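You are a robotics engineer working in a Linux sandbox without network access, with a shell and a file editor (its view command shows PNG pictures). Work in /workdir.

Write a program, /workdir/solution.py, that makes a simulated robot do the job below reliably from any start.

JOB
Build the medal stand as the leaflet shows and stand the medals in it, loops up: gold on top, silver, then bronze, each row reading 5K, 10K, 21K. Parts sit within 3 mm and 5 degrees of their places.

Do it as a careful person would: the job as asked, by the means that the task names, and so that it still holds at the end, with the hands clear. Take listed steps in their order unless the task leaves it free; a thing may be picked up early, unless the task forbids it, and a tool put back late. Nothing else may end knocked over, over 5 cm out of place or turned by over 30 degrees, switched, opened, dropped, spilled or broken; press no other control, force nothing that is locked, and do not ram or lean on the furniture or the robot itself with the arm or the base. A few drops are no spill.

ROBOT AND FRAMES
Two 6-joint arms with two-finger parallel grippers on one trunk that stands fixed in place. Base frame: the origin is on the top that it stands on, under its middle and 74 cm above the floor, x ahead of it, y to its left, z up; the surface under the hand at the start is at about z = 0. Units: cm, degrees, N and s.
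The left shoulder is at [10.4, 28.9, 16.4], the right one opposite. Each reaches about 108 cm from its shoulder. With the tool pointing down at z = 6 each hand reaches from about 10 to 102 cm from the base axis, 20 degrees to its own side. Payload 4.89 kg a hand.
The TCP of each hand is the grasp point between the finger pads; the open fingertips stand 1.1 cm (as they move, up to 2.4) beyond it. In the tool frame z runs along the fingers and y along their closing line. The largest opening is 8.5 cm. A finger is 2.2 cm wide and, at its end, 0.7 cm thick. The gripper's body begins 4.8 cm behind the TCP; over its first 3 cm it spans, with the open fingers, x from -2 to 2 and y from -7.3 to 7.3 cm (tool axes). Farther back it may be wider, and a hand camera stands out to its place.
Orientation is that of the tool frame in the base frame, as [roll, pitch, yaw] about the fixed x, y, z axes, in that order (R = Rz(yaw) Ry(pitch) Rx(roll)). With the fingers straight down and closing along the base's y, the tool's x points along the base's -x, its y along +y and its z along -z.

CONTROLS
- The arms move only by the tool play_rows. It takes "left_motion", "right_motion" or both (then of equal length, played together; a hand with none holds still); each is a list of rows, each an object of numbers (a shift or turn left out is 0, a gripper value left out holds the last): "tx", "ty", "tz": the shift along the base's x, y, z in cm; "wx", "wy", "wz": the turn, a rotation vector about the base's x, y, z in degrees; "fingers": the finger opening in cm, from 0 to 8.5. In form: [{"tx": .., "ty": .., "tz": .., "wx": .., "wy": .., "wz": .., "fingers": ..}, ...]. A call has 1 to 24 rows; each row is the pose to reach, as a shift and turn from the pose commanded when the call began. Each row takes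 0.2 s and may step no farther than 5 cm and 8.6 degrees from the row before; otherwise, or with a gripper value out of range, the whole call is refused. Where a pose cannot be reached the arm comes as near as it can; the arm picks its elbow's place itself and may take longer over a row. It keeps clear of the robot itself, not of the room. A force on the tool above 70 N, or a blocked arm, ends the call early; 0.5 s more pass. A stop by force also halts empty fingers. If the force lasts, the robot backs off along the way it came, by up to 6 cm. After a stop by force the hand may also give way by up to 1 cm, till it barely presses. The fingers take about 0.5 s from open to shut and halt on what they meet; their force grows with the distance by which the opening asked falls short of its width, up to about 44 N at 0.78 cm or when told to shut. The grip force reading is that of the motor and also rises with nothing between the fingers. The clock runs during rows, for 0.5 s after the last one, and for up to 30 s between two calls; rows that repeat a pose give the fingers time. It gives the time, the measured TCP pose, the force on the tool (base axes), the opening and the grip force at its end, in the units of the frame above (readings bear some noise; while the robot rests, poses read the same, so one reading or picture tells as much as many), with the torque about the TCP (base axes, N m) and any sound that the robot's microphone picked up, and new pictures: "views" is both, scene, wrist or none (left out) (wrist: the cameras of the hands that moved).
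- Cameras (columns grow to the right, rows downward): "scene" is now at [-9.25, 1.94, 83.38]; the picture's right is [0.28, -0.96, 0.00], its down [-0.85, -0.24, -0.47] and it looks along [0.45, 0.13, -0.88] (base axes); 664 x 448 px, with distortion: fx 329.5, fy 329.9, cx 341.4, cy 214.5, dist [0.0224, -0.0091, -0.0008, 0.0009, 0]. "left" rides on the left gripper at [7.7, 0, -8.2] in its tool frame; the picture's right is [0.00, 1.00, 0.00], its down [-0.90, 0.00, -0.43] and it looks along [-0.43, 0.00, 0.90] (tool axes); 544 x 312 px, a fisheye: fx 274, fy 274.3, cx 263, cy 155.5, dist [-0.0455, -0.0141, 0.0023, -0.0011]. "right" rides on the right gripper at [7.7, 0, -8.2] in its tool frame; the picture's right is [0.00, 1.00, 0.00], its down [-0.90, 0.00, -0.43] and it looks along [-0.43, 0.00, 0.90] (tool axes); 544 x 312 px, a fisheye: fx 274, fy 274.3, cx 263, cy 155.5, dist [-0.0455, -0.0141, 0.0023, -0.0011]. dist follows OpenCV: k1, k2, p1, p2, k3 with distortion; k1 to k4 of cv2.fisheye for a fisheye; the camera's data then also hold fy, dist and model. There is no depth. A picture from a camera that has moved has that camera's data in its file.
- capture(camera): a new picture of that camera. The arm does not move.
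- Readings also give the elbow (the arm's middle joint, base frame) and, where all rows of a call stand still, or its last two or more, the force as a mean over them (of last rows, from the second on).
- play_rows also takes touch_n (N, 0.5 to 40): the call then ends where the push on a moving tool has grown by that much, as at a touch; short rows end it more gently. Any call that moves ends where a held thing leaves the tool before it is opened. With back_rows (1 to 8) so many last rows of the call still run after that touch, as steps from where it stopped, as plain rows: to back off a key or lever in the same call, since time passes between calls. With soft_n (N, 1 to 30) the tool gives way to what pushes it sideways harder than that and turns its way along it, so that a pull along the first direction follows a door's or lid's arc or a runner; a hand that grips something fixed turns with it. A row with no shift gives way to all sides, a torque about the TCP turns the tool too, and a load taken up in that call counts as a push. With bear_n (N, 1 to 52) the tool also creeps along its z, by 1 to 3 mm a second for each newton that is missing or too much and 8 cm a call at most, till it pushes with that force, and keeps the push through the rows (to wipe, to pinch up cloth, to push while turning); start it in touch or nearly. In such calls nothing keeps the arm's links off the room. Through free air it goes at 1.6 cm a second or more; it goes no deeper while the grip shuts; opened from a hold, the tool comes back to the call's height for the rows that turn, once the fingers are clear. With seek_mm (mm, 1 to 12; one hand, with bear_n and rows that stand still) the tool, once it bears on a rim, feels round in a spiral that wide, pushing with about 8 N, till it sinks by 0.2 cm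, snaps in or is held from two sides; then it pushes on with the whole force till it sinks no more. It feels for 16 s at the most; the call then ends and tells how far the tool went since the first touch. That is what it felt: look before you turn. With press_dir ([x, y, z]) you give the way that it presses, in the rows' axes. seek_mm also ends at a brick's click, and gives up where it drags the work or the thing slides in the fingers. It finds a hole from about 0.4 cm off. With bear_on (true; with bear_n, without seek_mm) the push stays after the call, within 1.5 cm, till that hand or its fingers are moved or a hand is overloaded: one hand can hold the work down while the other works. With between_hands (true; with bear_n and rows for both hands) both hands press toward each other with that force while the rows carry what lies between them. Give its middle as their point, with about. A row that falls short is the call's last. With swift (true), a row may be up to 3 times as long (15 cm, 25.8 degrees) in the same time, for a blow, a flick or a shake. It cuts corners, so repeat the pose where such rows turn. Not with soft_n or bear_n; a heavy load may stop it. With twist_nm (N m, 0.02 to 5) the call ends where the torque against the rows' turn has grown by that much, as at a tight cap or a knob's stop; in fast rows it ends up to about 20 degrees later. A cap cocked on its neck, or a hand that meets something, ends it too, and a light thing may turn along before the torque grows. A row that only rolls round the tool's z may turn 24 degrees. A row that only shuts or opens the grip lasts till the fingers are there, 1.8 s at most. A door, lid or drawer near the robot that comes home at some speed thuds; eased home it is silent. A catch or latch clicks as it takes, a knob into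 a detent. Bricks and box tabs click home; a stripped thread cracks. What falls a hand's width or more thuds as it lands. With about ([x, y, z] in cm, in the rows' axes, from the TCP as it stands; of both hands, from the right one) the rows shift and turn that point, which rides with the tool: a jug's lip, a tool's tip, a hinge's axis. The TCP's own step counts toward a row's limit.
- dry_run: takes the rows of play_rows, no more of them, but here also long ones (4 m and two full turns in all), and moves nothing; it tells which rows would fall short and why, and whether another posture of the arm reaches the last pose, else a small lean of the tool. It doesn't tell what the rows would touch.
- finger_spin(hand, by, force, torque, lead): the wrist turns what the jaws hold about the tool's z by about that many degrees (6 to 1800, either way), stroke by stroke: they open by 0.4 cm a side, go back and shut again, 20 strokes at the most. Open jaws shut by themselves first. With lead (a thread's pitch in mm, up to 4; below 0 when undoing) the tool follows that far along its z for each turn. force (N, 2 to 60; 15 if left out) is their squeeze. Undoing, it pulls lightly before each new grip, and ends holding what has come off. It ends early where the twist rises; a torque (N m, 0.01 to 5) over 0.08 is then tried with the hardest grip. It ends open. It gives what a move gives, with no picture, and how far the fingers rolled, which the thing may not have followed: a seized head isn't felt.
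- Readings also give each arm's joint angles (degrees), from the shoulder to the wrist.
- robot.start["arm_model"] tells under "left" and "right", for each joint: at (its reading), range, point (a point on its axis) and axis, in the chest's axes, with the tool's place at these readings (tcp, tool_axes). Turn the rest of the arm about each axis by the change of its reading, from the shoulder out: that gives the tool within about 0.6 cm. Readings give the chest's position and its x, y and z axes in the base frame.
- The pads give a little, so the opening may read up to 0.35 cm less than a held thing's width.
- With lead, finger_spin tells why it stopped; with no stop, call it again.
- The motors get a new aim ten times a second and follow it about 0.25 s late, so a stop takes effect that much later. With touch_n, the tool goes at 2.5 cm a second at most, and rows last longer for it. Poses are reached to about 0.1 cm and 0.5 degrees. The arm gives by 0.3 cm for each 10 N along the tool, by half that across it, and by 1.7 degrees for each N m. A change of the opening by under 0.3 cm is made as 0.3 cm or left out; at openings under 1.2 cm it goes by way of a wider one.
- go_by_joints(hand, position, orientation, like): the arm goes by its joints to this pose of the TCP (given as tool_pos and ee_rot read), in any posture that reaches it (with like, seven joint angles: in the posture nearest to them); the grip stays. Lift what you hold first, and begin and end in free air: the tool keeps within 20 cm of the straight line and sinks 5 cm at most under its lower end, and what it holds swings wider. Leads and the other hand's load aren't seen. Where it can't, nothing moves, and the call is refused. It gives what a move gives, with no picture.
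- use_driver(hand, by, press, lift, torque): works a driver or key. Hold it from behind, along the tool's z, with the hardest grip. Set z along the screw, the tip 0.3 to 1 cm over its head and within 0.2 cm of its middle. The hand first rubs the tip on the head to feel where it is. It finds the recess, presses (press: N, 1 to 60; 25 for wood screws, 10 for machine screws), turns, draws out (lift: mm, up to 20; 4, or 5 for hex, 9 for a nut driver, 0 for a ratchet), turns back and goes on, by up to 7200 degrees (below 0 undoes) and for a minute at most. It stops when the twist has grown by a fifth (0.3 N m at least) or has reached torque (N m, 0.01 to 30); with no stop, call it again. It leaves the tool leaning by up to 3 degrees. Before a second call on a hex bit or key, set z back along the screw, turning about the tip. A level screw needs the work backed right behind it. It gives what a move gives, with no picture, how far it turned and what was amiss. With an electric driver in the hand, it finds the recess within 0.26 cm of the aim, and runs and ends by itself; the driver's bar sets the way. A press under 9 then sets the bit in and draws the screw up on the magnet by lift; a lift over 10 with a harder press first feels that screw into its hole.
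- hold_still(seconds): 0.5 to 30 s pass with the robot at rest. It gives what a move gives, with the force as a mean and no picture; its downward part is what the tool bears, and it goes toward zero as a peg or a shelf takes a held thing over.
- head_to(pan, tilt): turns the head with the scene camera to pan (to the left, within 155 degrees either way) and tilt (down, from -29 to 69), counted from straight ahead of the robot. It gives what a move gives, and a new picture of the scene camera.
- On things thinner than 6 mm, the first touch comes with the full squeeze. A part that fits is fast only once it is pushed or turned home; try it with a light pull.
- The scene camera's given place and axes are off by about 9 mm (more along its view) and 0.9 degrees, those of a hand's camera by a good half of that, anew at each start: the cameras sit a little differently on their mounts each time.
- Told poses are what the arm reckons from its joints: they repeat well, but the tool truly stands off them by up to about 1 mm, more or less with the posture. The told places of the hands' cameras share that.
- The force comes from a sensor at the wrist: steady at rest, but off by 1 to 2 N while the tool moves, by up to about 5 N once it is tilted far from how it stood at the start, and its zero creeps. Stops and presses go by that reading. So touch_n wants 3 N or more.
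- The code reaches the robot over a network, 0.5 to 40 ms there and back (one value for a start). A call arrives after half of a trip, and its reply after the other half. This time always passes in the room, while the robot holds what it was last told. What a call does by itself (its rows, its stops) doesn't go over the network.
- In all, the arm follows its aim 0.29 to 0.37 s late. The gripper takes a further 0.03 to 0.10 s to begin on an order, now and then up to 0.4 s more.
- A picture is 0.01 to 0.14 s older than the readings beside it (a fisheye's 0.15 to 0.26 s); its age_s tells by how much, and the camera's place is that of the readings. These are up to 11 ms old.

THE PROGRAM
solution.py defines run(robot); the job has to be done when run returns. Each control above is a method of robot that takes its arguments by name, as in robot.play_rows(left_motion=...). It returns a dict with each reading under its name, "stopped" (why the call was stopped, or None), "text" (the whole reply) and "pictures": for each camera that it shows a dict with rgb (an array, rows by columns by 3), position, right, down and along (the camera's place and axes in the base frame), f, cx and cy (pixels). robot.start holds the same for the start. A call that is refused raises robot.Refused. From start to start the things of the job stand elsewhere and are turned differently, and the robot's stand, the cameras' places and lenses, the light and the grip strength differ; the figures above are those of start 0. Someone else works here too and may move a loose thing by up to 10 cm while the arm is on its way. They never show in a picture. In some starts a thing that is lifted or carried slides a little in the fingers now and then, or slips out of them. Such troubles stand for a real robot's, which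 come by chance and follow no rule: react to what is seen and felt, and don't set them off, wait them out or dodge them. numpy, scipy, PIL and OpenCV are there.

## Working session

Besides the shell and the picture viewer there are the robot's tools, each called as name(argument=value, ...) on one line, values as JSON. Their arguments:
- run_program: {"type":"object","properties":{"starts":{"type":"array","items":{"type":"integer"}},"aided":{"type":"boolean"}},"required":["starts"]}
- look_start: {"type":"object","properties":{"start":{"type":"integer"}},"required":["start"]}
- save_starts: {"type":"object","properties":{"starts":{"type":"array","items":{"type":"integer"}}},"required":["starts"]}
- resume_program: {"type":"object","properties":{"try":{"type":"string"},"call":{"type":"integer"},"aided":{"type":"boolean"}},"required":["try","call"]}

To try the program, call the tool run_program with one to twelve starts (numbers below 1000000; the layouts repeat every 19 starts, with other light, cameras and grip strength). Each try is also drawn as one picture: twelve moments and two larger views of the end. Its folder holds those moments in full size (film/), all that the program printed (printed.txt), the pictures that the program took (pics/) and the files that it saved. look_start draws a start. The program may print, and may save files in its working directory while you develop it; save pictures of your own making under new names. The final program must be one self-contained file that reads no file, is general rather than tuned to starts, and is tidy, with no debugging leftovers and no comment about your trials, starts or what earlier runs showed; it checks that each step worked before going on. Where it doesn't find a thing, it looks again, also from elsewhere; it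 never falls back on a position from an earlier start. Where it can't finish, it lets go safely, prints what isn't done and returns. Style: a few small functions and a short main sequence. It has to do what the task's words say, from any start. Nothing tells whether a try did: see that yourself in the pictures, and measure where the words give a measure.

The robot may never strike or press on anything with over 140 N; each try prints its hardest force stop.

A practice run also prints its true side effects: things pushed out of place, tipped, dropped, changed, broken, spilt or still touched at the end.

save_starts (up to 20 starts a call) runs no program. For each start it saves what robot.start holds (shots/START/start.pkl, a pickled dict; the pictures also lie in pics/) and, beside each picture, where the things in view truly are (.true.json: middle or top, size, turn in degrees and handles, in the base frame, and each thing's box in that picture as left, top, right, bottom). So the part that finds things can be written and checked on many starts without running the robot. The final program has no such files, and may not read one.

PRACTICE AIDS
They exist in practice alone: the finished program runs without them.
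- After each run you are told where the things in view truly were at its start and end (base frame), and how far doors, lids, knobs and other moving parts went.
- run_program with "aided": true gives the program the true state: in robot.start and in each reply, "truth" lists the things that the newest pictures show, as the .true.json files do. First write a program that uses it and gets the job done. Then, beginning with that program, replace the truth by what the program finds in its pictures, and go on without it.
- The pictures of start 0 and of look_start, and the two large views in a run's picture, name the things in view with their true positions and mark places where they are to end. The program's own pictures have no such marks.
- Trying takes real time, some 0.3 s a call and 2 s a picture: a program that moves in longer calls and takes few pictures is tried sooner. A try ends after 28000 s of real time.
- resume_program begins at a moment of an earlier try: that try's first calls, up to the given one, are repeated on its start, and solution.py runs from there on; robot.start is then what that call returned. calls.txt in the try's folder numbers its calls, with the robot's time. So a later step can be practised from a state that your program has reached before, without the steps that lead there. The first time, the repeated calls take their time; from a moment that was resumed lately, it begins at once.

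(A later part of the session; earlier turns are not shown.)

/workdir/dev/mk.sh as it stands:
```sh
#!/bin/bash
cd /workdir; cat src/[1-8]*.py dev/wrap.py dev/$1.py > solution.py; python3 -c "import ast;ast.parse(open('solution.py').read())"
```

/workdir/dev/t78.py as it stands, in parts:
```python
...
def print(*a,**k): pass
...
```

run_program(starts=[1061,1062,1063,1064,1065,1066,1067,1068,1069,1070,1071,1072])

```text
start 1061: the program ran to its end; ended at 890 s after 446 calls; force stops 0; side effects: none; picture: runs/035_start1061/film.png
truly, at the start (base frame, cm): medal stand base middle [34.2, -1.3, 1.0], turned 171.0 degrees; stepped side middle [39.0, 22.2, 6.1], turned -85.0 degrees; stepped side middle [39.5, 17.2, 6.1], turned -85.0 degrees; slotted rail middle [31.1, 29.1, 1.4], turned 1.0 degrees; slotted rail middle [36.5, 33.3, 1.4], turned 0.0 degrees; slotted rail middle [41.7, 49.3, 1.4], turned 133.0 degrees; title plate middle [23.9, -28.9, 2.3], turned -118.0 degrees; round bronze medal middle [32.8, -33.6, 3.5], turned -118.0 degrees; six sided bronze medal middle [34.2, -41.6, 3.4], turned -118.0 degrees; square bronze medal middle [31.3, -25.6, 3.3], turned -118.0 degrees; round silver medal middle [40.2, -30.3, 3.5], turned -118.0 degrees; six sided silver medal middle [25.4, -36.9, 3.4], turned -118.0 degrees; square silver medal middle [35.7, -27.9, 3.3], turned -118.0 degrees; round gold medal middle [28.3, -31.3, 3.5], turned -118.0 degrees; six sided gold medal middle [29.8, -39.3, 3.4], turned -118.0 degrees; square gold medal middle [37.2, -35.9, 3.3], turned -118.0 degrees
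truly, at the end (base frame, cm): medal stand base middle [34.1, -1.4, 1.0], turned 171.0 degrees; stepped side middle [44.8, -4.7, 6.1], turned 171.0 degrees; stepped side middle [23.1, -1.2, 6.1], turned 171.0 degrees; slotted rail middle [33.9, -3.0, 8.1], turned 171.0 degrees; slotted rail middle [33.1, -7.9, 11.1], turned 171.0 degrees; slotted rail middle [34.7, 2.0, 5.1], turned 171.0 degrees; title plate middle [35.5, 6.9, 2.7], turned 171.0 degrees; round bronze medal middle [41.1, 1.0, 7.9], turned 171.0 degrees; six sided bronze medal middle [34.8, 1.9, 7.8], turned 171.0 degrees; square bronze medal middle [28.4, 3.0, 7.7], turned 171.0 degrees; round silver medal middle [40.3, -3.9, 10.9], turned 171.0 degrees; six sided silver medal middle [33.9, -3.0, 10.8], turned 171.0 degrees; square silver medal middle [27.6, -2.0, 10.7], turned 171.0 degrees; round gold medal middle [39.4, -8.9, 13.9], turned 171.0 degrees; six sided gold medal middle [33.1, -7.9, 13.8], turned 171.0 degrees; square gold medal middle [26.8, -6.9, 13.7], turned 171.0 degrees

start 1062: the program ran to its end; ended at 939 s after 457 calls; force stops 0; side effects: none; picture: runs/035_start1062/film.png
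truly, at the start (base frame, cm): medal stand base middle [33.8, -8.8, 1.0], turned 91.0 degrees; stepped side middle [33.5, 15.0, 6.1], turned -90.0 degrees; stepped side middle [33.5, 10.0, 6.1], turned -90.0 degrees; slotted rail middle [56.3, 17.0, 1.4], turned -159.0 degrees; slotted rail middle [45.9, 28.2, 1.4], turned -1.0 degrees; slotted rail middle [29.1, 40.1, 1.4], turned 17.0 degrees; title plate middle [23.7, -43.9, 2.3], turned -74.0 degrees; round bronze medal middle [33.4, -41.2, 3.5], turned -74.0 degrees; six sided bronze medal middle [39.9, -45.9, 3.4], turned -74.0 degrees; square bronze medal middle [26.8, -36.4, 3.3], turned -74.0 degrees; round silver medal middle [36.4, -33.6, 3.5], turned -74.0 degrees; six sided silver medal middle [30.3, -48.7, 3.4], turned -74.0 degrees; square silver medal middle [31.6, -35.0, 3.3], turned -74.0 degrees; round gold medal middle [28.5, -42.5, 3.5], turned -74.0 degrees; six sided gold medal middle [35.1, -47.3, 3.4], turned -74.0 degrees; square gold medal middle [38.2, -39.8, 3.3], turned -74.0 degrees
truly, at the end (base frame, cm): medal stand base middle [33.6, -8.8, 1.0], turned 91.0 degrees; stepped side middle [32.3, -19.8, 6.1], turned 91.0 degrees; stepped side middle [31.9, 2.1, 6.1], turned 91.0 degrees; slotted rail middle [37.1, -8.7, 5.1], turned -89.0 degrees; slotted rail middle [32.1, -8.9, 8.1], turned 91.0 degrees; slotted rail middle [27.1, -9.0, 11.1], turned -89.0 degrees; title plate middle [42.1, -8.7, 2.7], turned 91.0 degrees; round bronze medal middle [37.2, -15.2, 7.9], turned 91.0 degrees; six sided bronze medal middle [37.1, -8.7, 7.8], turned 91.0 degrees; square bronze medal middle [36.9, -2.3, 7.7], turned 91.0 degrees; round silver medal middle [32.2, -15.2, 10.9], turned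 91.0 degrees; six sided silver medal middle [32.1, -8.8, 10.8], turned 91.0 degrees; square silver medal middle [31.9, -2.4, 10.7], turned 91.0 degrees; round gold medal middle [27.3, -15.4, 13.9], turned 91.0 degrees; six sided gold medal middle [27.1, -9.0, 13.8], turned 91.0 degrees; square gold medal middle [26.9, -2.6, 13.7], turned 91.0 degrees

start 1063: the program ran to its end; ended at 1287 s after 635 calls; force stops 0; side effects: none; picture: runs/035_start1063/film.png
truly, at the start (base frame, cm): medal stand base middle [34.9, -2.7, 1.0], turned 100.0 degrees; stepped side middle [23.9, 27.3, 6.1], turned -112.0 degrees; stepped side middle [22.0, 22.6, 6.1], turned -112.0 degrees; slotted rail middle [30.9, 56.1, 1.4], turned -4.0 degrees; slotted rail middle [51.2, 35.4, 1.4], turned -20.0 degrees; slotted rail middle [37.7, 47.3, 1.4], turned 1.0 degrees; title plate middle [17.6, -31.4, 2.3], turned -96.0 degrees; round bronze medal middle [27.5, -32.4, 3.5], turned -96.0 degrees; six sided bronze medal middle [31.9, -39.2, 3.4], turned -96.0 degrees; square bronze medal middle [23.2, -25.5, 3.3], turned -96.0 degrees; round silver medal middle [33.2, -26.5, 3.5], turned -96.0 degrees; six sided silver medal middle [21.9, -38.2, 3.4], turned -96.0 degrees; square silver medal middle [28.2, -26.0, 3.3], turned -96.0 degrees; round gold medal middle [22.6, -31.9, 3.5], turned -96.0 degrees; six sided gold medal middle [26.9, -38.7, 3.4], turned -96.0 degrees; square gold medal middle [32.5, -32.9, 3.3], turned -96.0 degrees
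truly, at the end (base frame, cm): medal stand base middle [34.8, -2.7, 1.0], turned 100.0 degrees; stepped side middle [35.3, -13.8, 6.1], turned 100.0 degrees; stepped side middle [31.4, 7.9, 6.1], turned 100.0 degrees; slotted rail middle [33.3, -2.9, 8.1], turned -80.0 degrees; slotted rail middle [28.4, -3.9, 11.1], turned -80.0 degrees; slotted rail middle [38.2, -2.1, 5.1], turned 100.0 degrees; title plate middle [43.1, -1.1, 2.7], turned 100.0 degrees; round bronze medal middle [39.4, -8.4, 7.9], turned 100.0 degrees; six sided bronze medal middle [38.2, -2.2, 7.8], turned 100.0 degrees; square bronze medal middle [37.1, 4.1, 7.7], turned 100.0 degrees; round silver medal middle [34.4, -9.2, 10.9], turned 100.0 degrees; six sided silver medal middle [33.3, -3.0, 10.8], turned 100.0 degrees; square silver medal middle [32.1, 3.4, 10.7], turned 100.0 degrees; round gold medal middle [29.6, -10.1, 13.9], turned 100.0 degrees; six sided gold medal middle [28.4, -3.9, 13.8], turned 100.0 degrees; square gold medal middle [27.3, 2.5, 13.7], turned 100.0 degrees
A part needs another try: it slipped out of the fingers.
A part needs another try: it slipped out of the fingers.
A part needs another try: it slipped out of the fingers.

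start 1064: the program ran to its end; ended at 806 s after 421 calls; force stops 0; side effects: none; picture: runs/035_start1064/film.png
truly, at the start (base frame, cm): medal stand base middle [25.0, 13.2, 1.0], turned 6.0 degrees; stepped side middle [26.4, 34.8, 6.1], turned -86.0 degrees; stepped side middle [26.7, 29.8, 6.1], turned -86.0 degrees; slotted rail middle [32.0, 43.5, 1.4], turned -2.0 degrees; slotted rail middle [31.5, 48.3, 1.4], turned 0.0 degrees; slotted rail middle [32.2, 58.3, 1.4], turned -6.0 degrees; title plate middle [12.2, -11.5, 2.3], turned -99.0 degrees; round bronze medal middle [22.1, -13.1, 3.5], turned -99.0 degrees; six sided bronze medal middle [26.0, -20.2, 3.4], turned -99.0 degrees; square bronze medal middle [18.1, -6.0, 3.3], turned -99.0 degrees; round silver medal middle [28.0, -7.5, 3.5], turned -99.0 degrees; six sided silver medal middle [16.1, -18.6, 3.4], turned -99.0 degrees; square silver medal middle [23.1, -6.8, 3.3], turned -99.0 degrees; round gold medal middle [17.1, -12.3, 3.5], turned -99.0 degrees; six sided gold medal middle [21.1, -19.4, 3.4], turned -99.0 degrees; square gold medal middle [27.0, -13.9, 3.3], turned -99.0 degrees
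truly, at the end (base frame, cm): medal stand base middle [24.9, 13.4, 1.0], turned 6.0 degrees; stepped side middle [35.7, 16.0, 6.1], turned 6.0 degrees; stepped side middle [13.8, 13.7, 6.1], turned 6.0 degrees; slotted rail middle [24.2, 19.8, 11.1], turned -174.0 degrees; slotted rail middle [24.8, 14.9, 8.1], turned 6.0 degrees; slotted rail middle [25.3, 9.9, 5.1], turned -174.0 degrees; title plate middle [25.8, 4.9, 2.7], turned 6.0 degrees; round bronze medal middle [18.8, 9.2, 7.9], turned 6.0 degrees; six sided bronze medal middle [25.2, 9.9, 7.8], turned 6.0 degrees; square bronze medal middle [31.6, 10.6, 7.7], turned 6.0 degrees; round silver medal middle [18.4, 14.2, 10.9], turned 6.0 degrees; six sided silver medal middle [24.7, 14.9, 10.8], turned 6.0 degrees; square silver medal middle [31.1, 15.5, 10.7], turned 6.0 degrees; round gold medal middle [17.9, 19.1, 13.9], turned 6.0 degrees; six sided gold medal middle [24.2, 19.8, 13.8], turned 6.0 degrees; square gold medal middle [30.6, 20.5, 13.7], turned 6.0 degrees

start 1065: the program ran to its end; ended at 950 s after 469 calls; force stops 0; side effects: none; picture: runs/035_start1065/film.png
truly, at the start (base frame, cm): medal stand base middle [15.3, 17.2, 1.0], turned 0.0 degrees; stepped side middle [24.1, 38.3, 6.1], turned -83.0 degrees; stepped side middle [24.8, 33.4, 6.1], turned -83.0 degrees; slotted rail middle [33.0, 72.4, 1.4], turned -167.0 degrees; slotted rail middle [29.3, 51.3, 1.4], turned 178.0 degrees; slotted rail middle [20.5, 63.1, 1.4], turned 0.0 degrees; title plate middle [9.6, -10.7, 2.3], turned -93.0 degrees; round bronze medal middle [19.6, -11.1, 3.5], turned -93.0 degrees; six sided bronze medal middle [24.3, -17.8, 3.4], turned -93.0 degrees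; square bronze medal middle [14.9, -4.5, 3.3], turned -93.0 degrees; round silver medal middle [24.9, -5.0, 3.5], turned -93.0 degrees; six sided silver medal middle [14.3, -17.3, 3.4], turned -93.0 degrees; square silver medal middle [19.9, -4.7, 3.3], turned -93.0 degrees; round gold medal middle [14.6, -10.9, 3.5], turned -93.0 degrees; six sided gold medal middle [19.3, -17.5, 3.4], turned -93.0 degrees; square gold medal middle [24.6, -11.4, 3.3], turned -93.0 degrees
truly, at the end (base frame, cm): medal stand base middle [15.3, 17.3, 1.0], turned -1.0 degrees; stepped side middle [26.3, 18.7, 6.1], turned -1.0 degrees; stepped side middle [4.3, 19.0, 6.1], turned -1.0 degrees; slotted rail middle [15.2, 13.8, 5.1], turned -1.0 degrees; slotted rail middle [15.2, 18.8, 8.1], turned -1.0 degrees; slotted rail middle [15.3, 23.8, 11.1], turned -1.0 degrees; title plate middle [15.2, 8.8, 2.7], turned -1.0 degrees; round bronze medal middle [8.7, 13.9, 7.9], turned -1.0 degrees; six sided bronze medal middle [15.2, 13.8, 7.8], turned -1.0 degrees; square bronze medal middle [21.6, 13.7, 7.7], turned -1.0 degrees; round silver medal middle [8.9, 18.9, 10.9], turned -1.0 degrees; six sided silver medal middle [15.3, 18.8, 10.8], turned -1.0 degrees; square silver medal middle [21.8, 18.7, 10.7], turned -1.0 degrees; round gold medal middle [8.9, 24.0, 13.9], turned -1.0 degrees; six sided gold medal middle [15.3, 23.9, 13.8], turned -1.0 degrees; square gold medal middle [21.7, 23.7, 13.7], turned -1.0 degrees

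start 1066: the program ran to its end; ended at 796 s after 409 calls; force stops 0; side effects: none; picture: runs/035_start1066/film.png
truly, at the start (base frame, cm): medal stand base middle [25.8, 10.5, 1.0], turned -85.0 degrees; stepped side middle [31.0, 35.8, 6.1], turned -91.0 degrees; stepped side middle [30.9, 30.8, 6.1], turned -91.0 degrees; slotted rail middle [33.7, 41.4, 1.4], turned 0.0 degrees; slotted rail middle [44.0, 47.8, 1.4], turned 8.0 degrees; slotted rail middle [28.5, 60.3, 1.4], turned -168.0 degrees; title plate middle [28.0, -19.5, 2.3], turned -93.0 degrees; round bronze medal middle [38.0, -20.0, 3.5], turned -93.0 degrees; six sided bronze medal middle [42.7, -26.6, 3.4], turned -93.0 degrees; square bronze medal middle [33.3, -13.3, 3.3], turned -93.0 degrees; round silver medal middle [43.3, -13.8, 3.5], turned -93.0 degrees; six sided silver medal middle [32.7, -26.1, 3.4], turned -93.0 degrees; square silver medal middle [38.3, -13.6, 3.3], turned -93.0 degrees; round gold medal middle [33.0, -19.7, 3.5], turned -93.0 degrees; six sided gold medal middle [37.7, -26.4, 3.4], turned -93.0 degrees; square gold medal middle [43.0, -20.2, 3.3], turned -93.0 degrees
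truly, at the end (base frame, cm): medal stand base middle [25.9, 10.5, 1.0], turned -85.0 degrees; stepped side middle [28.2, -0.4, 6.1], turned -86.0 degrees; stepped side middle [26.6, 21.6, 6.1], turned -86.0 degrees; slotted rail middle [32.4, 11.0, 11.1], turned -86.0 degrees; slotted rail middle [27.4, 10.6, 8.1], turned -86.0 degrees; slotted rail middle [22.4, 10.2, 5.1], turned 94.0 degrees; title plate middle [17.4, 9.9, 2.7], turned -86.0 degrees; round bronze medal middle [22.0, 16.6, 7.9], turned -86.0 degrees; six sided bronze medal middle [22.4, 10.2, 7.8], turned -86.0 degrees; square bronze medal middle [22.9, 3.7, 7.7], turned -85.0 degrees; round silver medal middle [27.0, 16.9, 10.9], turned -86.0 degrees; six sided silver medal middle [27.4, 10.6, 10.8], turned -86.0 degrees; square silver medal middle [27.9, 4.2, 10.7], turned -86.0 degrees; round gold medal middle [31.9, 17.3, 13.9], turned -86.0 degrees; six sided gold medal middle [32.3, 11.0, 13.8], turned -86.0 degrees; square gold medal middle [32.8, 4.6, 13.7], turned -86.0 degrees

start 1067: the program ran to its end; ended at 970 s after 469 calls; force stops 0; side effects: none; picture: runs/035_start1067/film.png
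truly, at the start (base frame, cm): medal stand base middle [30.6, -7.0, 1.0], turned -179.0 degrees; stepped side middle [28.1, 17.0, 6.1], turned -88.0 degrees; stepped side middle [28.3, 12.0, 6.1], turned -88.0 degrees; slotted rail middle [44.4, 44.3, 1.4], turned -153.0 degrees; slotted rail middle [50.1, 33.8, 1.4], turned 2.0 degrees; slotted rail middle [44.6, 26.5, 1.4], turned 4.0 degrees; title plate middle [21.8, -43.4, 2.3], turned -81.0 degrees; round bronze medal middle [31.7, -41.9, 3.5], turned -81.0 degrees; six sided bronze medal middle [37.6, -47.5, 3.4], turned -81.0 degrees; square bronze medal middle [25.8, -36.3, 3.3], turned -81.0 degrees; round silver medal middle [35.7, -34.8, 3.5], turned -81.0 degrees; six sided silver medal middle [27.7, -49.0, 3.4], turned -81.0 degrees; square silver medal middle [30.8, -35.6, 3.3], turned -81.0 degrees; round gold medal middle [26.8, -42.7, 3.5], turned -81.0 degrees; six sided gold medal middle [32.7, -48.3, 3.4], turned -81.0 degrees; square gold medal middle [36.7, -41.2, 3.3], turned -81.0 degrees
truly, at the end (base frame, cm): medal stand base middle [30.6, -7.1, 1.0], turned -180.0 degrees; stepped side middle [41.7, -8.5, 6.1], turned -180.0 degrees; stepped side middle [19.7, -8.7, 6.1], turned -180.0 degrees; slotted rail middle [30.7, -13.6, 11.1], turned 0.0 degrees; slotted rail middle [30.7, -8.6, 8.1], turned -180.0 degrees; slotted rail middle [30.6, -3.6, 5.1], turned -180.0 degrees; title plate middle [30.6, 1.4, 2.7], turned -180.0 degrees; round bronze medal middle [37.1, -3.6, 7.9], turned -180.0 degrees; six sided bronze medal middle [30.6, -3.6, 7.8], turned -180.0 degrees; square bronze medal middle [24.2, -3.7, 7.7], turned -180.0 degrees; round silver medal middle [37.0, -8.6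, 10.9], turned -180.0 degrees; six sided silver medal middle [30.8, -8.6, 10.8], turned -180.0 degrees; square silver medal middle [24.3, -8.6, 10.7], turned -180.0 degrees; round gold medal middle [37.1, -13.6, 13.9], turned 180.0 degrees; six sided gold medal middle [30.7, -13.6, 13.8], turned 180.0 degrees; square gold medal middle [24.3, -13.6, 13.7], turned -180.0 degrees

start 1068: the program ran to its end; ended at 840 s after 448 calls; force stops 0; side effects: none; picture: runs/035_start1068/film.png
truly, at the start (base frame, cm): medal stand base middle [32.4, 2.4, 1.0], turned 174.0 degrees; stepped side middle [28.7, 25.4, 6.1], turned -84.0 degrees; stepped side middle [29.2, 20.4, 6.1], turned -84.0 degrees; slotted rail middle [32.0, 33.2, 1.4], turned -4.0 degrees; slotted rail middle [36.7, 38.5, 1.4], turned -1.0 degrees; slotted rail middle [27.7, 53.3, 1.4], turned -9.0 degrees; title plate middle [24.3, -25.2, 2.3], turned -109.0 degrees; round bronze medal middle [33.8, -28.4, 3.5], turned -109.0 degrees; six sided bronze medal middle [36.5, -36.0, 3.4], turned -109.0 degrees; square bronze medal middle [31.1, -20.7, 3.3], turned -109.0 degrees; round silver medal middle [40.6, -23.9, 3.5], turned -109.0 degrees; six sided silver medal middle [27.0, -32.8, 3.4], turned -109.0 degrees; square silver medal middle [35.8, -22.3, 3.3], turned -109.0 degrees; round gold medal middle [29.0, -26.8, 3.5], turned -109.0 degrees; six sided gold medal middle [31.7, -34.4, 3.4], turned -109.0 degrees; square gold medal middle [38.5, -30.0, 3.3], turned -109.0 degrees
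truly, at the end (base frame, cm): medal stand base middle [32.4, 2.4, 1.0], turned 174.0 degrees; stepped side middle [43.2, -0.3, 6.1], turned 174.0 degrees; stepped side middle [21.3, 2.0, 6.1], turned 174.0 degrees; slotted rail middle [31.7, -4.1, 11.1], turned -6.0 degrees; slotted rail middle [32.2, 0.9, 8.1], turned -6.0 degrees; slotted rail middle [32.8, 5.8, 5.1], turned -6.0 degrees; title plate middle [33.3, 10.8, 2.7], turned 174.0 degrees; round bronze medal middle [39.2, 5.1, 7.9], turned 174.0 degrees; six sided bronze medal middle [32.8, 5.8, 7.8], turned 174.0 degrees; square bronze medal middle [26.4, 6.6, 7.7], turned 174.0 degrees; round silver medal middle [38.5, 0.2, 10.9], turned 174.0 degrees; six sided silver medal middle [32.3, 0.9, 10.8], turned 174.0 degrees; square silver medal middle [25.8, 1.5, 10.7], turned 174.0 degrees; round gold medal middle [38.1, -4.8, 13.9], turned 174.0 degrees; six sided gold medal middle [31.6, -4.2, 13.8], turned 174.0 degrees; square gold medal middle [25.3, -3.5, 13.7], turned 174.0 degrees

start 1069: the program ran to its end; ended at 1280 s after 630 calls; force stops 0; side effects: none; picture: runs/035_start1069/film.png
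truly, at the start (base frame, cm): medal stand base middle [18.8, 17.1, 1.0], turned -4.0 degrees; stepped side middle [29.5, 44.5, 6.1], turned -87.0 degrees; stepped side middle [29.8, 39.5, 6.1], turned -87.0 degrees; slotted rail middle [35.0, 51.4, 1.4], turned 0.0 degrees; slotted rail middle [44.9, 56.7, 1.4], turned 3.0 degrees; slotted rail middle [51.3, 66.4, 1.4], turned 177.0 degrees; title plate middle [26.4, -8.5, 2.3], turned -112.0 degrees; round bronze medal middle [35.7, -12.2, 3.5], turned -112.0 degrees; six sided bronze medal middle [37.9, -20.0, 3.4], turned -112.0 degrees; square bronze medal middle [33.5, -4.4, 3.3], turned -112.0 degrees; round silver medal middle [42.7, -8.2, 3.5], turned -112.0 degrees; six sided silver medal middle [28.7, -16.3, 3.4], turned -112.0 degrees; square silver medal middle [38.1, -6.3, 3.3], turned -112.0 degrees; round gold medal middle [31.1, -10.3, 3.5], turned -112.0 degrees; six sided gold medal middle [33.3, -18.1, 3.4], turned -112.0 degrees; square gold medal middle [40.3, -14.1, 3.3], turned -112.0 degrees
truly, at the end (base frame, cm): medal stand base middle [18.8, 17.2, 1.0], turned -4.0 degrees; stepped side middle [29.9, 18.0, 6.1], turned -4.0 degrees; stepped side middle [7.9, 19.4, 6.1], turned -4.0 degrees; slotted rail middle [19.3, 23.6, 11.1], turned 176.0 degrees; slotted rail middle [19.0, 18.7, 8.1], turned -4.0 degrees; slotted rail middle [18.6, 13.7, 5.1], turned -4.0 degrees; title plate middle [18.1, 8.8, 2.7], turned -4.0 degrees; round bronze medal middle [12.2, 14.1, 7.9], turned -4.0 degrees; six sided bronze medal middle [18.6, 13.7, 7.8], turned -4.0 degrees; square bronze medal middle [25.1, 13.2, 7.7], turned 176.0 degrees; round silver medal middle [12.6, 19.1, 10.9], turned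 -4.0 degrees; six sided silver medal middle [19.0, 18.6, 10.8], turned -4.0 degrees; square silver medal middle [25.4, 18.2, 10.7], turned -4.0 degrees; round gold medal middle [13.0, 24.0, 13.9], turned -4.0 degrees; six sided gold medal middle [19.3, 23.6, 13.8], turned -4.0 degrees; square gold medal middle [25.7, 23.3, 13.7], turned -4.0 degrees
A part needs another try: it slipped out of the fingers.
A part needs another try: it slipped out of the fingers.
A part needs another try: it slipped out of the fingers.

start 1070: the program ran to its end; ended at 841 s after 430 calls; force stops 0; side effects: none; picture: runs/035_start1070/film.png
truly, at the start (base frame, cm): medal stand base middle [22.4, -3.2, 1.0], turned 10.0 degrees; stepped side middle [28.4, 20.0, 6.1], turned -90.0 degrees; stepped side middle [28.4, 15.0, 6.1], turned -90.0 degrees; slotted rail middle [29.9, 27.2, 1.4], turned 4.0 degrees; slotted rail middle [32.1, 32.9, 1.4], turned -3.0 degrees; slotted rail middle [33.5, 44.2, 1.4], turned -30.0 degrees; title plate middle [26.9, -29.0, 2.3], turned -88.0 degrees; round bronze medal middle [36.9, -28.7, 3.5], turned -88.0 degrees; six sided bronze medal middle [42.1, -34.9, 3.4], turned -88.0 degrees; square bronze medal middle [31.7, -22.4, 3.3], turned -88.0 degrees; round silver medal middle [41.7, -22.1, 3.5], turned -88.0 degrees; six sided silver medal middle [32.1, -35.2, 3.4], turned -88.0 degrees; square silver medal middle [36.7, -22.3, 3.3], turned -88.0 degrees; round gold medal middle [31.9, -28.8, 3.5], turned -88.0 degrees; six sided gold medal middle [37.1, -35.1, 3.4], turned -88.0 degrees; square gold medal middle [41.9, -28.5, 3.3], turned -88.0 degrees
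truly, at the end (base frame, cm): medal stand base middle [22.4, -3.1, 1.0], turned 10.0 degrees; stepped side middle [33.0, 0.2, 6.1], turned 10.0 degrees; stepped side middle [11.3, -3.5, 6.1], turned 10.0 degrees; slotted rail middle [21.3, 3.3, 11.1], turned 10.0 degrees; slotted rail middle [22.2, -1.6, 8.1], turned 10.0 degrees; slotted rail middle [23.0, -6.6, 5.1], turned -171.0 degrees; title plate middle [23.8, -11.5, 2.7], turned 10.0 degrees; round bronze medal middle [16.7, -7.6, 7.9], turned 10.0 degrees; six sided bronze medal middle [23.0, -6.6, 7.8], turned 10.0 degrees; square bronze medal middle [29.4, -5.5, 7.7], turned 10.0 degrees; round silver medal middle [15.9, -2.7, 10.9], turned 9.0 degrees; six sided silver medal middle [22.2, -1.6, 10.8], turned 9.0 degrees; square silver medal middle [28.5, -0.6, 10.7], turned 9.0 degrees; round gold medal middle [15.0, 2.2, 13.9], turned 10.0 degrees; six sided gold medal middle [21.3, 3.3, 13.8], turned 10.0 degrees; square gold medal middle [27.6, 4.3, 13.7], turned 9.0 degrees

start 1071: the program ran to its end; ended at 852 s after 446 calls; force stops 0; side effects: none; picture: runs/035_start1071/film.png
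truly, at the start (base frame, cm): medal stand base middle [25.3, 8.7, 1.0], turned -172.0 degrees; stepped side middle [36.2, 33.2, 6.1], turned -67.0 degrees; stepped side middle [38.1, 28.6, 6.1], turned -67.0 degrees; slotted rail middle [33.0, 65.7, 1.4], turned 2.0 degrees; slotted rail middle [40.4, 46.1, 1.4], turned -14.0 degrees; slotted rail middle [41.6, 55.4, 1.4], turned 2.0 degrees; title plate middle [14.1, -17.8, 2.3], turned -94.0 degrees; round bronze medal middle [24.1, -18.4, 3.5], turned -94.0 degrees; six sided bronze medal middle [28.7, -25.1, 3.4], turned -94.0 degrees; square bronze medal middle [19.5, -11.7, 3.3], turned -94.0 degrees; round silver medal middle [29.5, -12.3, 3.5], turned -94.0 degrees; six sided silver medal middle [18.7, -24.5, 3.4], turned -94.0 degrees; square silver medal middle [24.5, -12.0, 3.3], turned -94.0 degrees; round gold medal middle [19.1, -18.1, 3.5], turned -94.0 degrees; six sided gold medal middle [23.7, -24.8, 3.4], turned -94.0 degrees; square gold medal middle [29.1, -18.7, 3.3], turned -94.0 degrees
truly, at the end (base frame, cm): medal stand base middle [25.4, 8.6, 1.0], turned -172.0 degrees; stepped side middle [36.5, 8.6, 6.1], turned -172.0 degrees; stepped side middle [14.7, 5.6, 6.1], turned -172.0 degrees; slotted rail middle [24.8, 12.1, 5.1], turned -172.0 degrees; slotted rail middle [26.3, 2.1, 11.1], turned 8.0 degrees; slotted rail middle [25.6, 7.1, 8.1], turned -172.0 degrees; title plate middle [24.2, 17.0, 2.7], turned -172.0 degrees; round bronze medal middle [31.2, 13.0, 7.9], turned -172.0 degrees; six sided bronze medal middle [24.9, 12.1, 7.8], turned -172.0 degrees; square bronze medal middle [18.5, 11.2, 7.7], turned -172.0 degrees; round silver medal middle [31.9, 8.0, 10.9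], turned -172.0 degrees; six sided silver medal middle [25.6, 7.1, 10.8], turned -172.0 degrees; square silver medal middle [19.2, 6.2, 10.7], turned -172.0 degrees; round gold medal middle [32.6, 3.0, 13.9], turned -172.0 degrees; six sided gold medal middle [26.3, 2.3, 13.8], turned -172.0 degrees; square gold medal middle [20.0, 1.2, 13.7], turned -172.0 degrees

start 1072: the program ran to its end; ended at 1040 s after 518 calls; force stops 2, the hardest at 70 N; side effects: none; picture: runs/035_start1072/film.png
truly, at the start (base frame, cm): medal stand base middle [32.2, 3.1, 1.0], turned -174.0 degrees; stepped side middle [35.0, 26.4, 6.1], turned -95.0 degrees; stepped side middle [34.5, 21.4, 6.1], turned -95.0 degrees; slotted rail middle [39.9, 32.7, 1.4], turned -1.0 degrees; slotted rail middle [34.5, 43.0, 1.4], turned 6.0 degrees; slotted rail middle [39.7, 55.5, 1.4], turned -177.0 degrees; title plate middle [24.2, -28.9, 2.3], turned -117.0 degrees; round bronze medal middle [33.2, -33.4, 3.5], turned -117.0 degrees; six sided bronze medal middle [34.7, -41.3, 3.4], turned -117.0 degrees; square bronze medal middle [31.6, -25.4, 3.3], turned -117.0 degrees; round silver medal middle [40.5, -29.9, 3.5], turned -117.0 degrees; six sided silver medal middle [25.8, -36.8, 3.4], turned -117.0 degrees; square silver medal middle [36.0, -27.7, 3.3], turned -117.0 degrees; round gold medal middle [28.7, -31.1, 3.5], turned -117.0 degrees; six sided gold medal middle [30.3, -39.1, 3.4], turned -117.0 degrees; square gold medal middle [37.6, -35.6, 3.3], turned -117.0 degrees
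truly, at the end (base frame, cm): medal stand base middle [32.2, 3.0, 1.0], turned -174.0 degrees; stepped side middle [43.3, 2.7, 6.1], turned -174.0 degrees; stepped side middle [21.4, 0.3, 6.1], turned -174.0 degrees; slotted rail middle [32.9, -3.4, 11.1], turned -174.0 degrees; slotted rail middle [32.4, 1.5, 8.1], turned -174.0 degrees; slotted rail middle [31.8, 6.5, 5.1], turned 6.0 degrees; title plate middle [31.3, 11.4, 2.7], turned -174.0 degrees; round bronze medal middle [38.2, 7.2, 7.9], turned -174.0 degrees; six sided bronze medal middle [31.8, 6.5, 7.8], turned -174.0 degrees; square bronze medal middle [25.5, 5.9, 7.7], turned -174.0 degrees; round silver medal middle [38.6, 2.2, 10.9], turned -174.0 degrees; six sided silver medal middle [32.4, 1.6, 10.8], turned -174.0 degrees; square silver medal middle [26.0, 0.8, 10.7], turned -174.0 degrees; round gold medal middle [39.3, -2.7, 13.9], turned 6.0 degrees; six sided gold medal middle [32.9, -3.4, 13.8], turned -174.0 degrees; square gold medal middle [26.5, -4.1, 13.7], turned -174.0 degrees
A part needs another try: it slipped out of the fingers.
```

```bash
cd /workdir; R=runs/035_start1072; ls $R/pics | grep png | tr '\n' ' ' | sed 's/.png//g'; echo; awk '{print $4,$5,$6,$7,$8}' $R/calls.txt | sort | uniq -c; tail -2 $R/calls.txt; ls $R/film
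```

```text
000_left 000_right 000_scene 010_right 015_right 018_right 022_right 027_right 032_right 037_right 048_left 053_left 056_left 060_left 064_left 069_left 074_left 081_left 088_left 094_left 104_left 116_left 121_left 131_left 142_left 145_left 151_left 161_left 170_left 177_left 180_left 188_left 202_left 209_left 212_left 220_left 232_left 239_left 242_left 250_left 257_left 264_left 274_left 279_left 283_left 286_left 290_left 294_left 299_left 304_left 308_left 313_left 327_left 347_right 354_right 361_right 370_right 378_right 384_right 395_right 402_right 409_right 420_right 433_right 442_left 452_left 464_left 470_left 480_left 488_left 494_left 504_left 512_left 522_right 532_right 540_right 548_right 558_right 567_right 570_right 
     77 capture    
    100 dry_run    
    341 play_rows    
517 1036.6 s play_rows
518 1040.0 s play_rows
00_0s.png
01_44s.png
02_83s.png
03_131s.png
04_189s.png
05_270s.png
06_334s.png
07_460s.png
08_642s.png
09_793s.png
10_926s.png
11_1040s.png
```

View /workdir/runs/035_start1072/film.png

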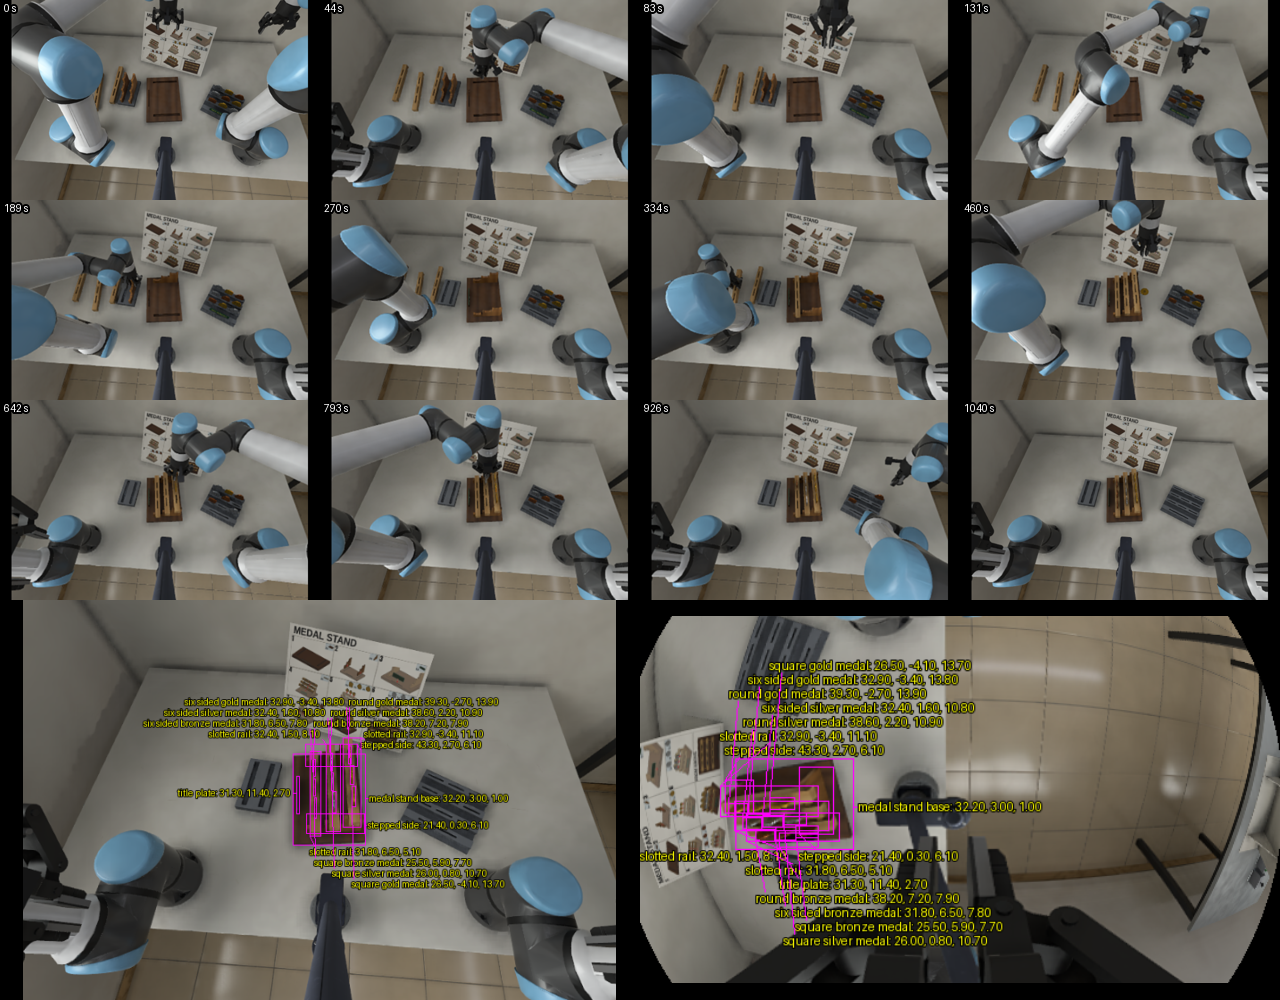

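save_starts(starts=[1072,1063,1069])

```text
shots/1072: start.pkl, pics/000_scene.true.json, pics/000_right.true.json, pics/000_left.true.json
shots/1063: start.pkl, pics/000_scene.true.json, pics/000_right.true.json, pics/000_left.true.json
shots/1069: start.pkl, pics/000_scene.true.json, pics/000_right.true.json, pics/000_left.true.json
```

```bash
cd /workdir; R=runs/035_start1072; sed -n 225,325p $R/calls.txt | awk '{printf "%s:%s:%s  ",$1,$2,substr($4,1,4)}'; echo; dev/mk.sh m1
```

```text
225:414.1:dry_  226:414.1:capt  227:417.0:play  228:418.8:play  229:420.0:play  230:421.6:play  231:421.6:dry_  232:425.4:play  233:426.6:play  234:426.7:dry_  235:431.1:play  236:431.1:capt  237:431.7:dry_  238:436.3:play  239:438.5:play  240:438.5:capt  241:438.7:dry_  242:443.3:play  243:444.5:play  244:444.5:capt  245:444.7:dry_  246:449.1:play  247:449.1:capt  248:449.3:dry_  249:453.9:play  250:455.5:play  251:455.5:capt  252:455.9:dry_  253:459.9:play  254:459.9:capt  255:489.9:dry_  256:494.0:play  257:496.7:play  258:496.7:capt  259:496.9:dry_  260:501.6:play  261:503.6:play  262:505.2:play  263:505.2:capt  264:505.5:dry_  265:509.9:play  266:511.5:play  267:511.5:capt  268:511.8:dry_  269:514.2:play  270:518.2:play  271:518.2:capt  272:521.4:dry_  273:526.0:play  274:529.9:play  275:529.9:dry_  276:532.8:play  277:536.6:play  278:537.7:play  279:538.9:play  280:540.7:play  281:541.7:dry_  282:546.3:play  283:549.5:play  284:549.5:capt  285:549.7:dry_  286:554.3:play  287:558.9:play  288:559.7:play  289:559.7:dry_  290:562.6:play  291:564.4:play  292:565.6:play  293:566.8:play  294:568.4:play  295:568.5:dry_  296:573.1:play  297:576.1:play  298:576.3:dry_  299:580.9:play  300:585.5:play  301:588.8:play  302:590.1:play  303:590.1:capt  304:592.4:play  305:597.1:play  306:598.4:play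  307:600.0:play  308:600.1:dry_  309:603.2:play  310:603.2:capt  311:603.9:dry_  312:608.7:play  313:610.7:play  314:614.7:play  315:614.7:dry_  316:614.7:capt  317:617.6:play  318:619.4:play  319:620.6:play  320:622.2:play  321:622.2:dry_  322:626.9:play  323:629.9:play  324:632.9:play  325:632.9:capt  
```

run_program(starts=[1072], aided=true)

```text
start 1072: the program ran to its end; ended at 954 s after 489 calls; force stops 0; side effects: none; picture: runs/037_start1072/film.png
truly, at the start (base frame, cm): medal stand base middle [32.2, 3.1, 1.0], turned -174.0 degrees; stepped side middle [35.0, 26.4, 6.1], turned -95.0 degrees; stepped side middle [34.5, 21.4, 6.1], turned -95.0 degrees; slotted rail middle [39.9, 32.7, 1.4], turned -1.0 degrees; slotted rail middle [34.5, 43.0, 1.4], turned 6.0 degrees; slotted rail middle [39.7, 55.5, 1.4], turned -177.0 degrees; title plate middle [24.2, -28.9, 2.3], turned -117.0 degrees; round bronze medal middle [33.2, -33.4, 3.5], turned -117.0 degrees; six sided bronze medal middle [34.7, -41.3, 3.4], turned -117.0 degrees; square bronze medal middle [31.6, -25.4, 3.3], turned -117.0 degrees; round silver medal middle [40.5, -29.9, 3.5], turned -117.0 degrees; six sided silver medal middle [25.8, -36.8, 3.4], turned -117.0 degrees; square silver medal middle [36.0, -27.7, 3.3], turned -117.0 degrees; round gold medal middle [28.7, -31.1, 3.5], turned -117.0 degrees; six sided gold medal middle [30.3, -39.1, 3.4], turned -117.0 degrees; square gold medal middle [37.6, -35.6, 3.3], turned -117.0 degrees
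truly, at the end (base frame, cm): medal stand base middle [32.2, 3.0, 1.0], turned -174.0 degrees; stepped side middle [43.4, 2.7, 6.1], turned -174.0 degrees; stepped side middle [21.5, 0.4, 6.1], turned -174.0 degrees; slotted rail middle [33.0, -3.4, 11.1], turned -174.0 degrees; slotted rail middle [32.4, 1.6, 8.1], turned -174.0 degrees; slotted rail middle [31.9, 6.5, 5.1], turned 6.0 degrees; title plate middle [31.3, 11.5, 2.7], turned -174.0 degrees; round bronze medal middle [38.3, 7.1, 7.9], turned -174.0 degrees; six sided bronze medal middle [31.9, 6.6, 7.8], turned -174.0 degrees; square bronze medal middle [25.5, 5.9, 7.7], turned -174.0 degrees; round silver medal middle [38.7, 2.2, 10.9], turned -174.0 degrees; six sided silver medal middle [32.3, 1.5, 10.8], turned -174.0 degrees; square silver medal middle [26.1, 0.9, 10.7], turned -174.0 degrees; round gold medal middle [39.2, -2.7, 13.9], turned -174.0 degrees; six sided gold medal middle [32.9, -3.4, 13.8], turned -174.0 degrees; square gold medal middle [26.6, -4.1, 13.7], turned -174.0 degrees
```

```bash
cd /workdir; cat > solution.py <<'EOF'
def run(robot):
    print(robot.start['stopped'], '|', robot.start['text'][:700])
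EOF
```

```text
(no output)
```

resume_program(try="035_start1072", call=292)

```text
start 1072: the program ran to its end; ended at 566 s after 0 calls; force stops 2, the hardest at 70 N; side effects: md goldk is still touched; picture: runs/038_start1072/film.png
truly, at the start (base frame, cm): medal stand base middle [32.2, 3.1, 1.0], turned -174.0 degrees; stepped side middle [35.0, 26.4, 6.1], turned -95.0 degrees; stepped side middle [34.5, 21.4, 6.1], turned -95.0 degrees; slotted rail middle [39.9, 32.7, 1.4], turned -1.0 degrees; slotted rail middle [34.5, 43.0, 1.4], turned 6.0 degrees; slotted rail middle [39.7, 55.5, 1.4], turned -177.0 degrees; title plate middle [24.2, -28.9, 2.3], turned -117.0 degrees; round bronze medal middle [33.2, -33.4, 3.5], turned -117.0 degrees; six sided bronze medal middle [34.7, -41.3, 3.4], turned -117.0 degrees; square bronze medal middle [31.6, -25.4, 3.3], turned -117.0 degrees; round silver medal middle [40.5, -29.9, 3.5], turned -117.0 degrees; six sided silver medal middle [25.8, -36.8, 3.4], turned -117.0 degrees; square silver medal middle [36.0, -27.7, 3.3], turned -117.0 degrees; round gold medal middle [28.7, -31.1, 3.5], turned -117.0 degrees; six sided gold medal middle [30.3, -39.1, 3.4], turned -117.0 degrees; square gold medal middle [37.6, -35.6, 3.3], turned -117.0 degrees
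truly, at the end (base frame, cm): medal stand base middle [32.2, 3.0, 1.0], turned -174.0 degrees; stepped side middle [43.3, 2.7, 6.1], turned -174.0 degrees; stepped side middle [21.4, 0.3, 6.1], turned -174.0 degrees; slotted rail middle [32.9, -3.4, 11.1], turned -174.0 degrees; slotted rail middle [32.4, 1.5, 8.1], turned -174.0 degrees; slotted rail middle [31.8, 6.5, 5.1], turned 6.0 degrees; title plate middle [31.3, 11.4, 2.7], turned -174.0 degrees; round bronze medal middle [33.1, -33.4, 3.5], turned -117.0 degrees; six sided bronze medal middle [34.7, -41.3, 3.4], turned -117.0 degrees; square bronze medal middle [31.6, -25.4, 3.3], turned -117.0 degrees; round silver medal middle [40.5, -29.9, 3.5], turned -117.0 degrees; six sided silver medal middle [25.8, -36.8, 3.4], turned -117.0 degrees; square silver medal middle [36.0, -27.7, 3.3], turned -117.0 degrees; round gold medal middle [32.2, -0.1, 22.3], turned 79.0 degrees; six sided gold medal middle [30.3, -39.1, 3.4], turned -117.0 degrees; square gold medal middle [37.6, -35.6, 3.3], turned -117.0 degrees
None | clock: 565.6
left_tool_pos: [30.7, 0.27, 23.32]
left_ee_rot: [154.6, 37.6, 131.2]
left_force: [0.3, -0.6, -1.0]
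left_mean force: [0.13, -0.72, -0.75]
left_torque: [-0.01, 0.23, -0.05]
left_width: 5.04
left_grip_force: 26.8
left_joint angles: [58.2, -3.4, 0.0, 130.6, 160.7, 120.9, 8.7]
left_elbow: [4.1, 43.81, 58.77]
right_tool_pos: [34.03, -0.39, 24.05]
right_ee_rot: [-133.5, 1.4, 78.3]
right_force: [-0.4, -0.4, 1.8]
right_mean force: [-0.27, -0.45, 1.62]
right_torque: [0.12, -0.19, 0.33]
right_width: 0.45
right_grip_force: 26.1
right_joint angles: [27.3, 16.8, 0.0, 87.9, 64.9, 63.7, 119.9]
right_elbow: [16.6, -35.68, 57.09]
right joints allow a turn about the tool's z of: [50.0, -290.0]
che
```

resume_program(try="035_start1072", call=279)

```text
start 1072: the program ran to its end; ended at 539 s after 0 calls; force stops 2, the hardest at 70 N; side effects: md goldk is still touched; picture: runs/039_start1072/film.png
truly, at the start (base frame, cm): medal stand base middle [32.2, 3.1, 1.0], turned -174.0 degrees; stepped side middle [35.0, 26.4, 6.1], turned -95.0 degrees; stepped side middle [34.5, 21.4, 6.1], turned -95.0 degrees; slotted rail middle [39.9, 32.7, 1.4], turned -1.0 degrees; slotted rail middle [34.5, 43.0, 1.4], turned 6.0 degrees; slotted rail middle [39.7, 55.5, 1.4], turned -177.0 degrees; title plate middle [24.2, -28.9, 2.3], turned -117.0 degrees; round bronze medal middle [33.2, -33.4, 3.5], turned -117.0 degrees; six sided bronze medal middle [34.7, -41.3, 3.4], turned -117.0 degrees; square bronze medal middle [31.6, -25.4, 3.3], turned -117.0 degrees; round silver medal middle [40.5, -29.9, 3.5], turned -117.0 degrees; six sided silver medal middle [25.8, -36.8, 3.4], turned -117.0 degrees; square silver medal middle [36.0, -27.7, 3.3], turned -117.0 degrees; round gold medal middle [28.7, -31.1, 3.5], turned -117.0 degrees; six sided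 gold medal middle [30.3, -39.1, 3.4], turned -117.0 degrees; square gold medal middle [37.6, -35.6, 3.3], turned -117.0 degrees
truly, at the end (base frame, cm): medal stand base middle [32.2, 3.0, 1.0], turned -174.0 degrees; stepped side middle [43.3, 2.7, 6.1], turned -174.0 degrees; stepped side middle [21.4, 0.3, 6.1], turned -174.0 degrees; slotted rail middle [32.9, -3.4, 11.1], turned -174.0 degrees; slotted rail middle [32.4, 1.5, 8.1], turned -174.0 degrees; slotted rail middle [31.8, 6.5, 5.1], turned 6.0 degrees; title plate middle [31.3, 11.4, 2.7], turned -174.0 degrees; round bronze medal middle [33.1, -33.4, 3.5], turned -117.0 degrees; six sided bronze medal middle [34.7, -41.3, 3.4], turned -117.0 degrees; square bronze medal middle [31.6, -25.4, 3.3], turned -117.0 degrees; round silver medal middle [40.5, -29.9, 3.5], turned -117.0 degrees; six sided silver medal middle [25.8, -36.8, 3.4], turned -117.0 degrees; square silver medal middle [36.0, -27.7, 3.3], turned -117.0 degrees; round gold medal middle [38.0, -9.4, 0.2], turned -168.0 degrees; six sided gold medal middle [30.3, -39.1, 3.4], turned -117.0 degrees; square gold medal middle [37.6, -35.6, 3.3], turned -117.0 degrees
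None | clock: 538.9
left_tool_pos: [38.14, -9.71, 2.07]
left_ee_rot: [179.9, 0.0, -107.0]
left_force: [-0.7, -0.3, 2.2]
left_mean force: [-0.88, -0.11, 1.78]
left_torque: [0.07, -0.2, -0.02]
left_width: 5.04
left_grip_force: 26.7
left_joint angles: [45.4, 29.7, 0.0, 103.9, 133.5, 89.9, 118.4]
left_elbow: [20.3, 26.51, 53.27]
right_tool_pos: [-7.44, -21.97, 57.16]
right_ee_rot: [180.0, 0.2, -90.2]
right_force: [-0.2, 0.6, 0.3]
right_mean force: [-0.26, 0.3, 0.22]
right_torque: [-0.1, -0.05, 0.01]
right_width: 1.2
right_grip_force: 0.1
right_joint angles: [90.1, -26.1, 0.0, 73.0, 47.2, 90.0, 0.3]
right_elbow: [5.3, -60.68, 54.59]
left joints allow a turn about the tool's z of: [290.0, -50.0]
chest po
```

resume_program(try="035_start1072", call=275)

```text
start 1072: the program ran to its end; ended at 530 s after 0 calls; force stops 2, the hardest at 70 N; side effects: none; picture: runs/040_start1072/film.png
truly, at the start (base frame, cm): medal stand base middle [32.2, 3.1, 1.0], turned -174.0 degrees; stepped side middle [35.0, 26.4, 6.1], turned -95.0 degrees; stepped side middle [34.5, 21.4, 6.1], turned -95.0 degrees; slotted rail middle [39.9, 32.7, 1.4], turned -1.0 degrees; slotted rail middle [34.5, 43.0, 1.4], turned 6.0 degrees; slotted rail middle [39.7, 55.5, 1.4], turned -177.0 degrees; title plate middle [24.2, -28.9, 2.3], turned -117.0 degrees; round bronze medal middle [33.2, -33.4, 3.5], turned -117.0 degrees; six sided bronze medal middle [34.7, -41.3, 3.4], turned -117.0 degrees; square bronze medal middle [31.6, -25.4, 3.3], turned -117.0 degrees; round silver medal middle [40.5, -29.9, 3.5], turned -117.0 degrees; six sided silver medal middle [25.8, -36.8, 3.4], turned -117.0 degrees; square silver medal middle [36.0, -27.7, 3.3], turned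 -117.0 degrees; round gold medal middle [28.7, -31.1, 3.5], turned -117.0 degrees; six sided gold medal middle [30.3, -39.1, 3.4], turned -117.0 degrees; square gold medal middle [37.6, -35.6, 3.3], turned -117.0 degrees
truly, at the end (base frame, cm): medal stand base middle [32.2, 3.0, 1.0], turned -174.0 degrees; stepped side middle [43.3, 2.7, 6.1], turned -174.0 degrees; stepped side middle [21.4, 0.3, 6.1], turned -174.0 degrees; slotted rail middle [32.9, -3.4, 11.1], turned -174.0 degrees; slotted rail middle [32.4, 1.5, 8.1], turned -174.0 degrees; slotted rail middle [31.8, 6.5, 5.1], turned 6.0 degrees; title plate middle [31.3, 11.4, 2.7], turned -174.0 degrees; round bronze medal middle [33.1, -33.4, 3.5], turned -117.0 degrees; six sided bronze medal middle [34.7, -41.3, 3.4], turned -117.0 degrees; square bronze medal middle [31.6, -25.4, 3.3], turned -117.0 degrees; round silver medal middle [40.5, -29.9, 3.5], turned -117.0 degrees; six sided silver medal middle [25.8, -36.8, 3.4], turned -117.0 degrees; square silver medal middle [36.0, -27.7, 3.3], turned -117.0 degrees; round gold medal middle [38.1, -9.4, 0.2], turned -168.0 degrees; six sided gold medal middle [30.3, -39.1, 3.4], turned -117.0 degrees; square gold medal middle [37.6, -35.6, 3.3], turned -117.0 degrees
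None | every row is in reach
```

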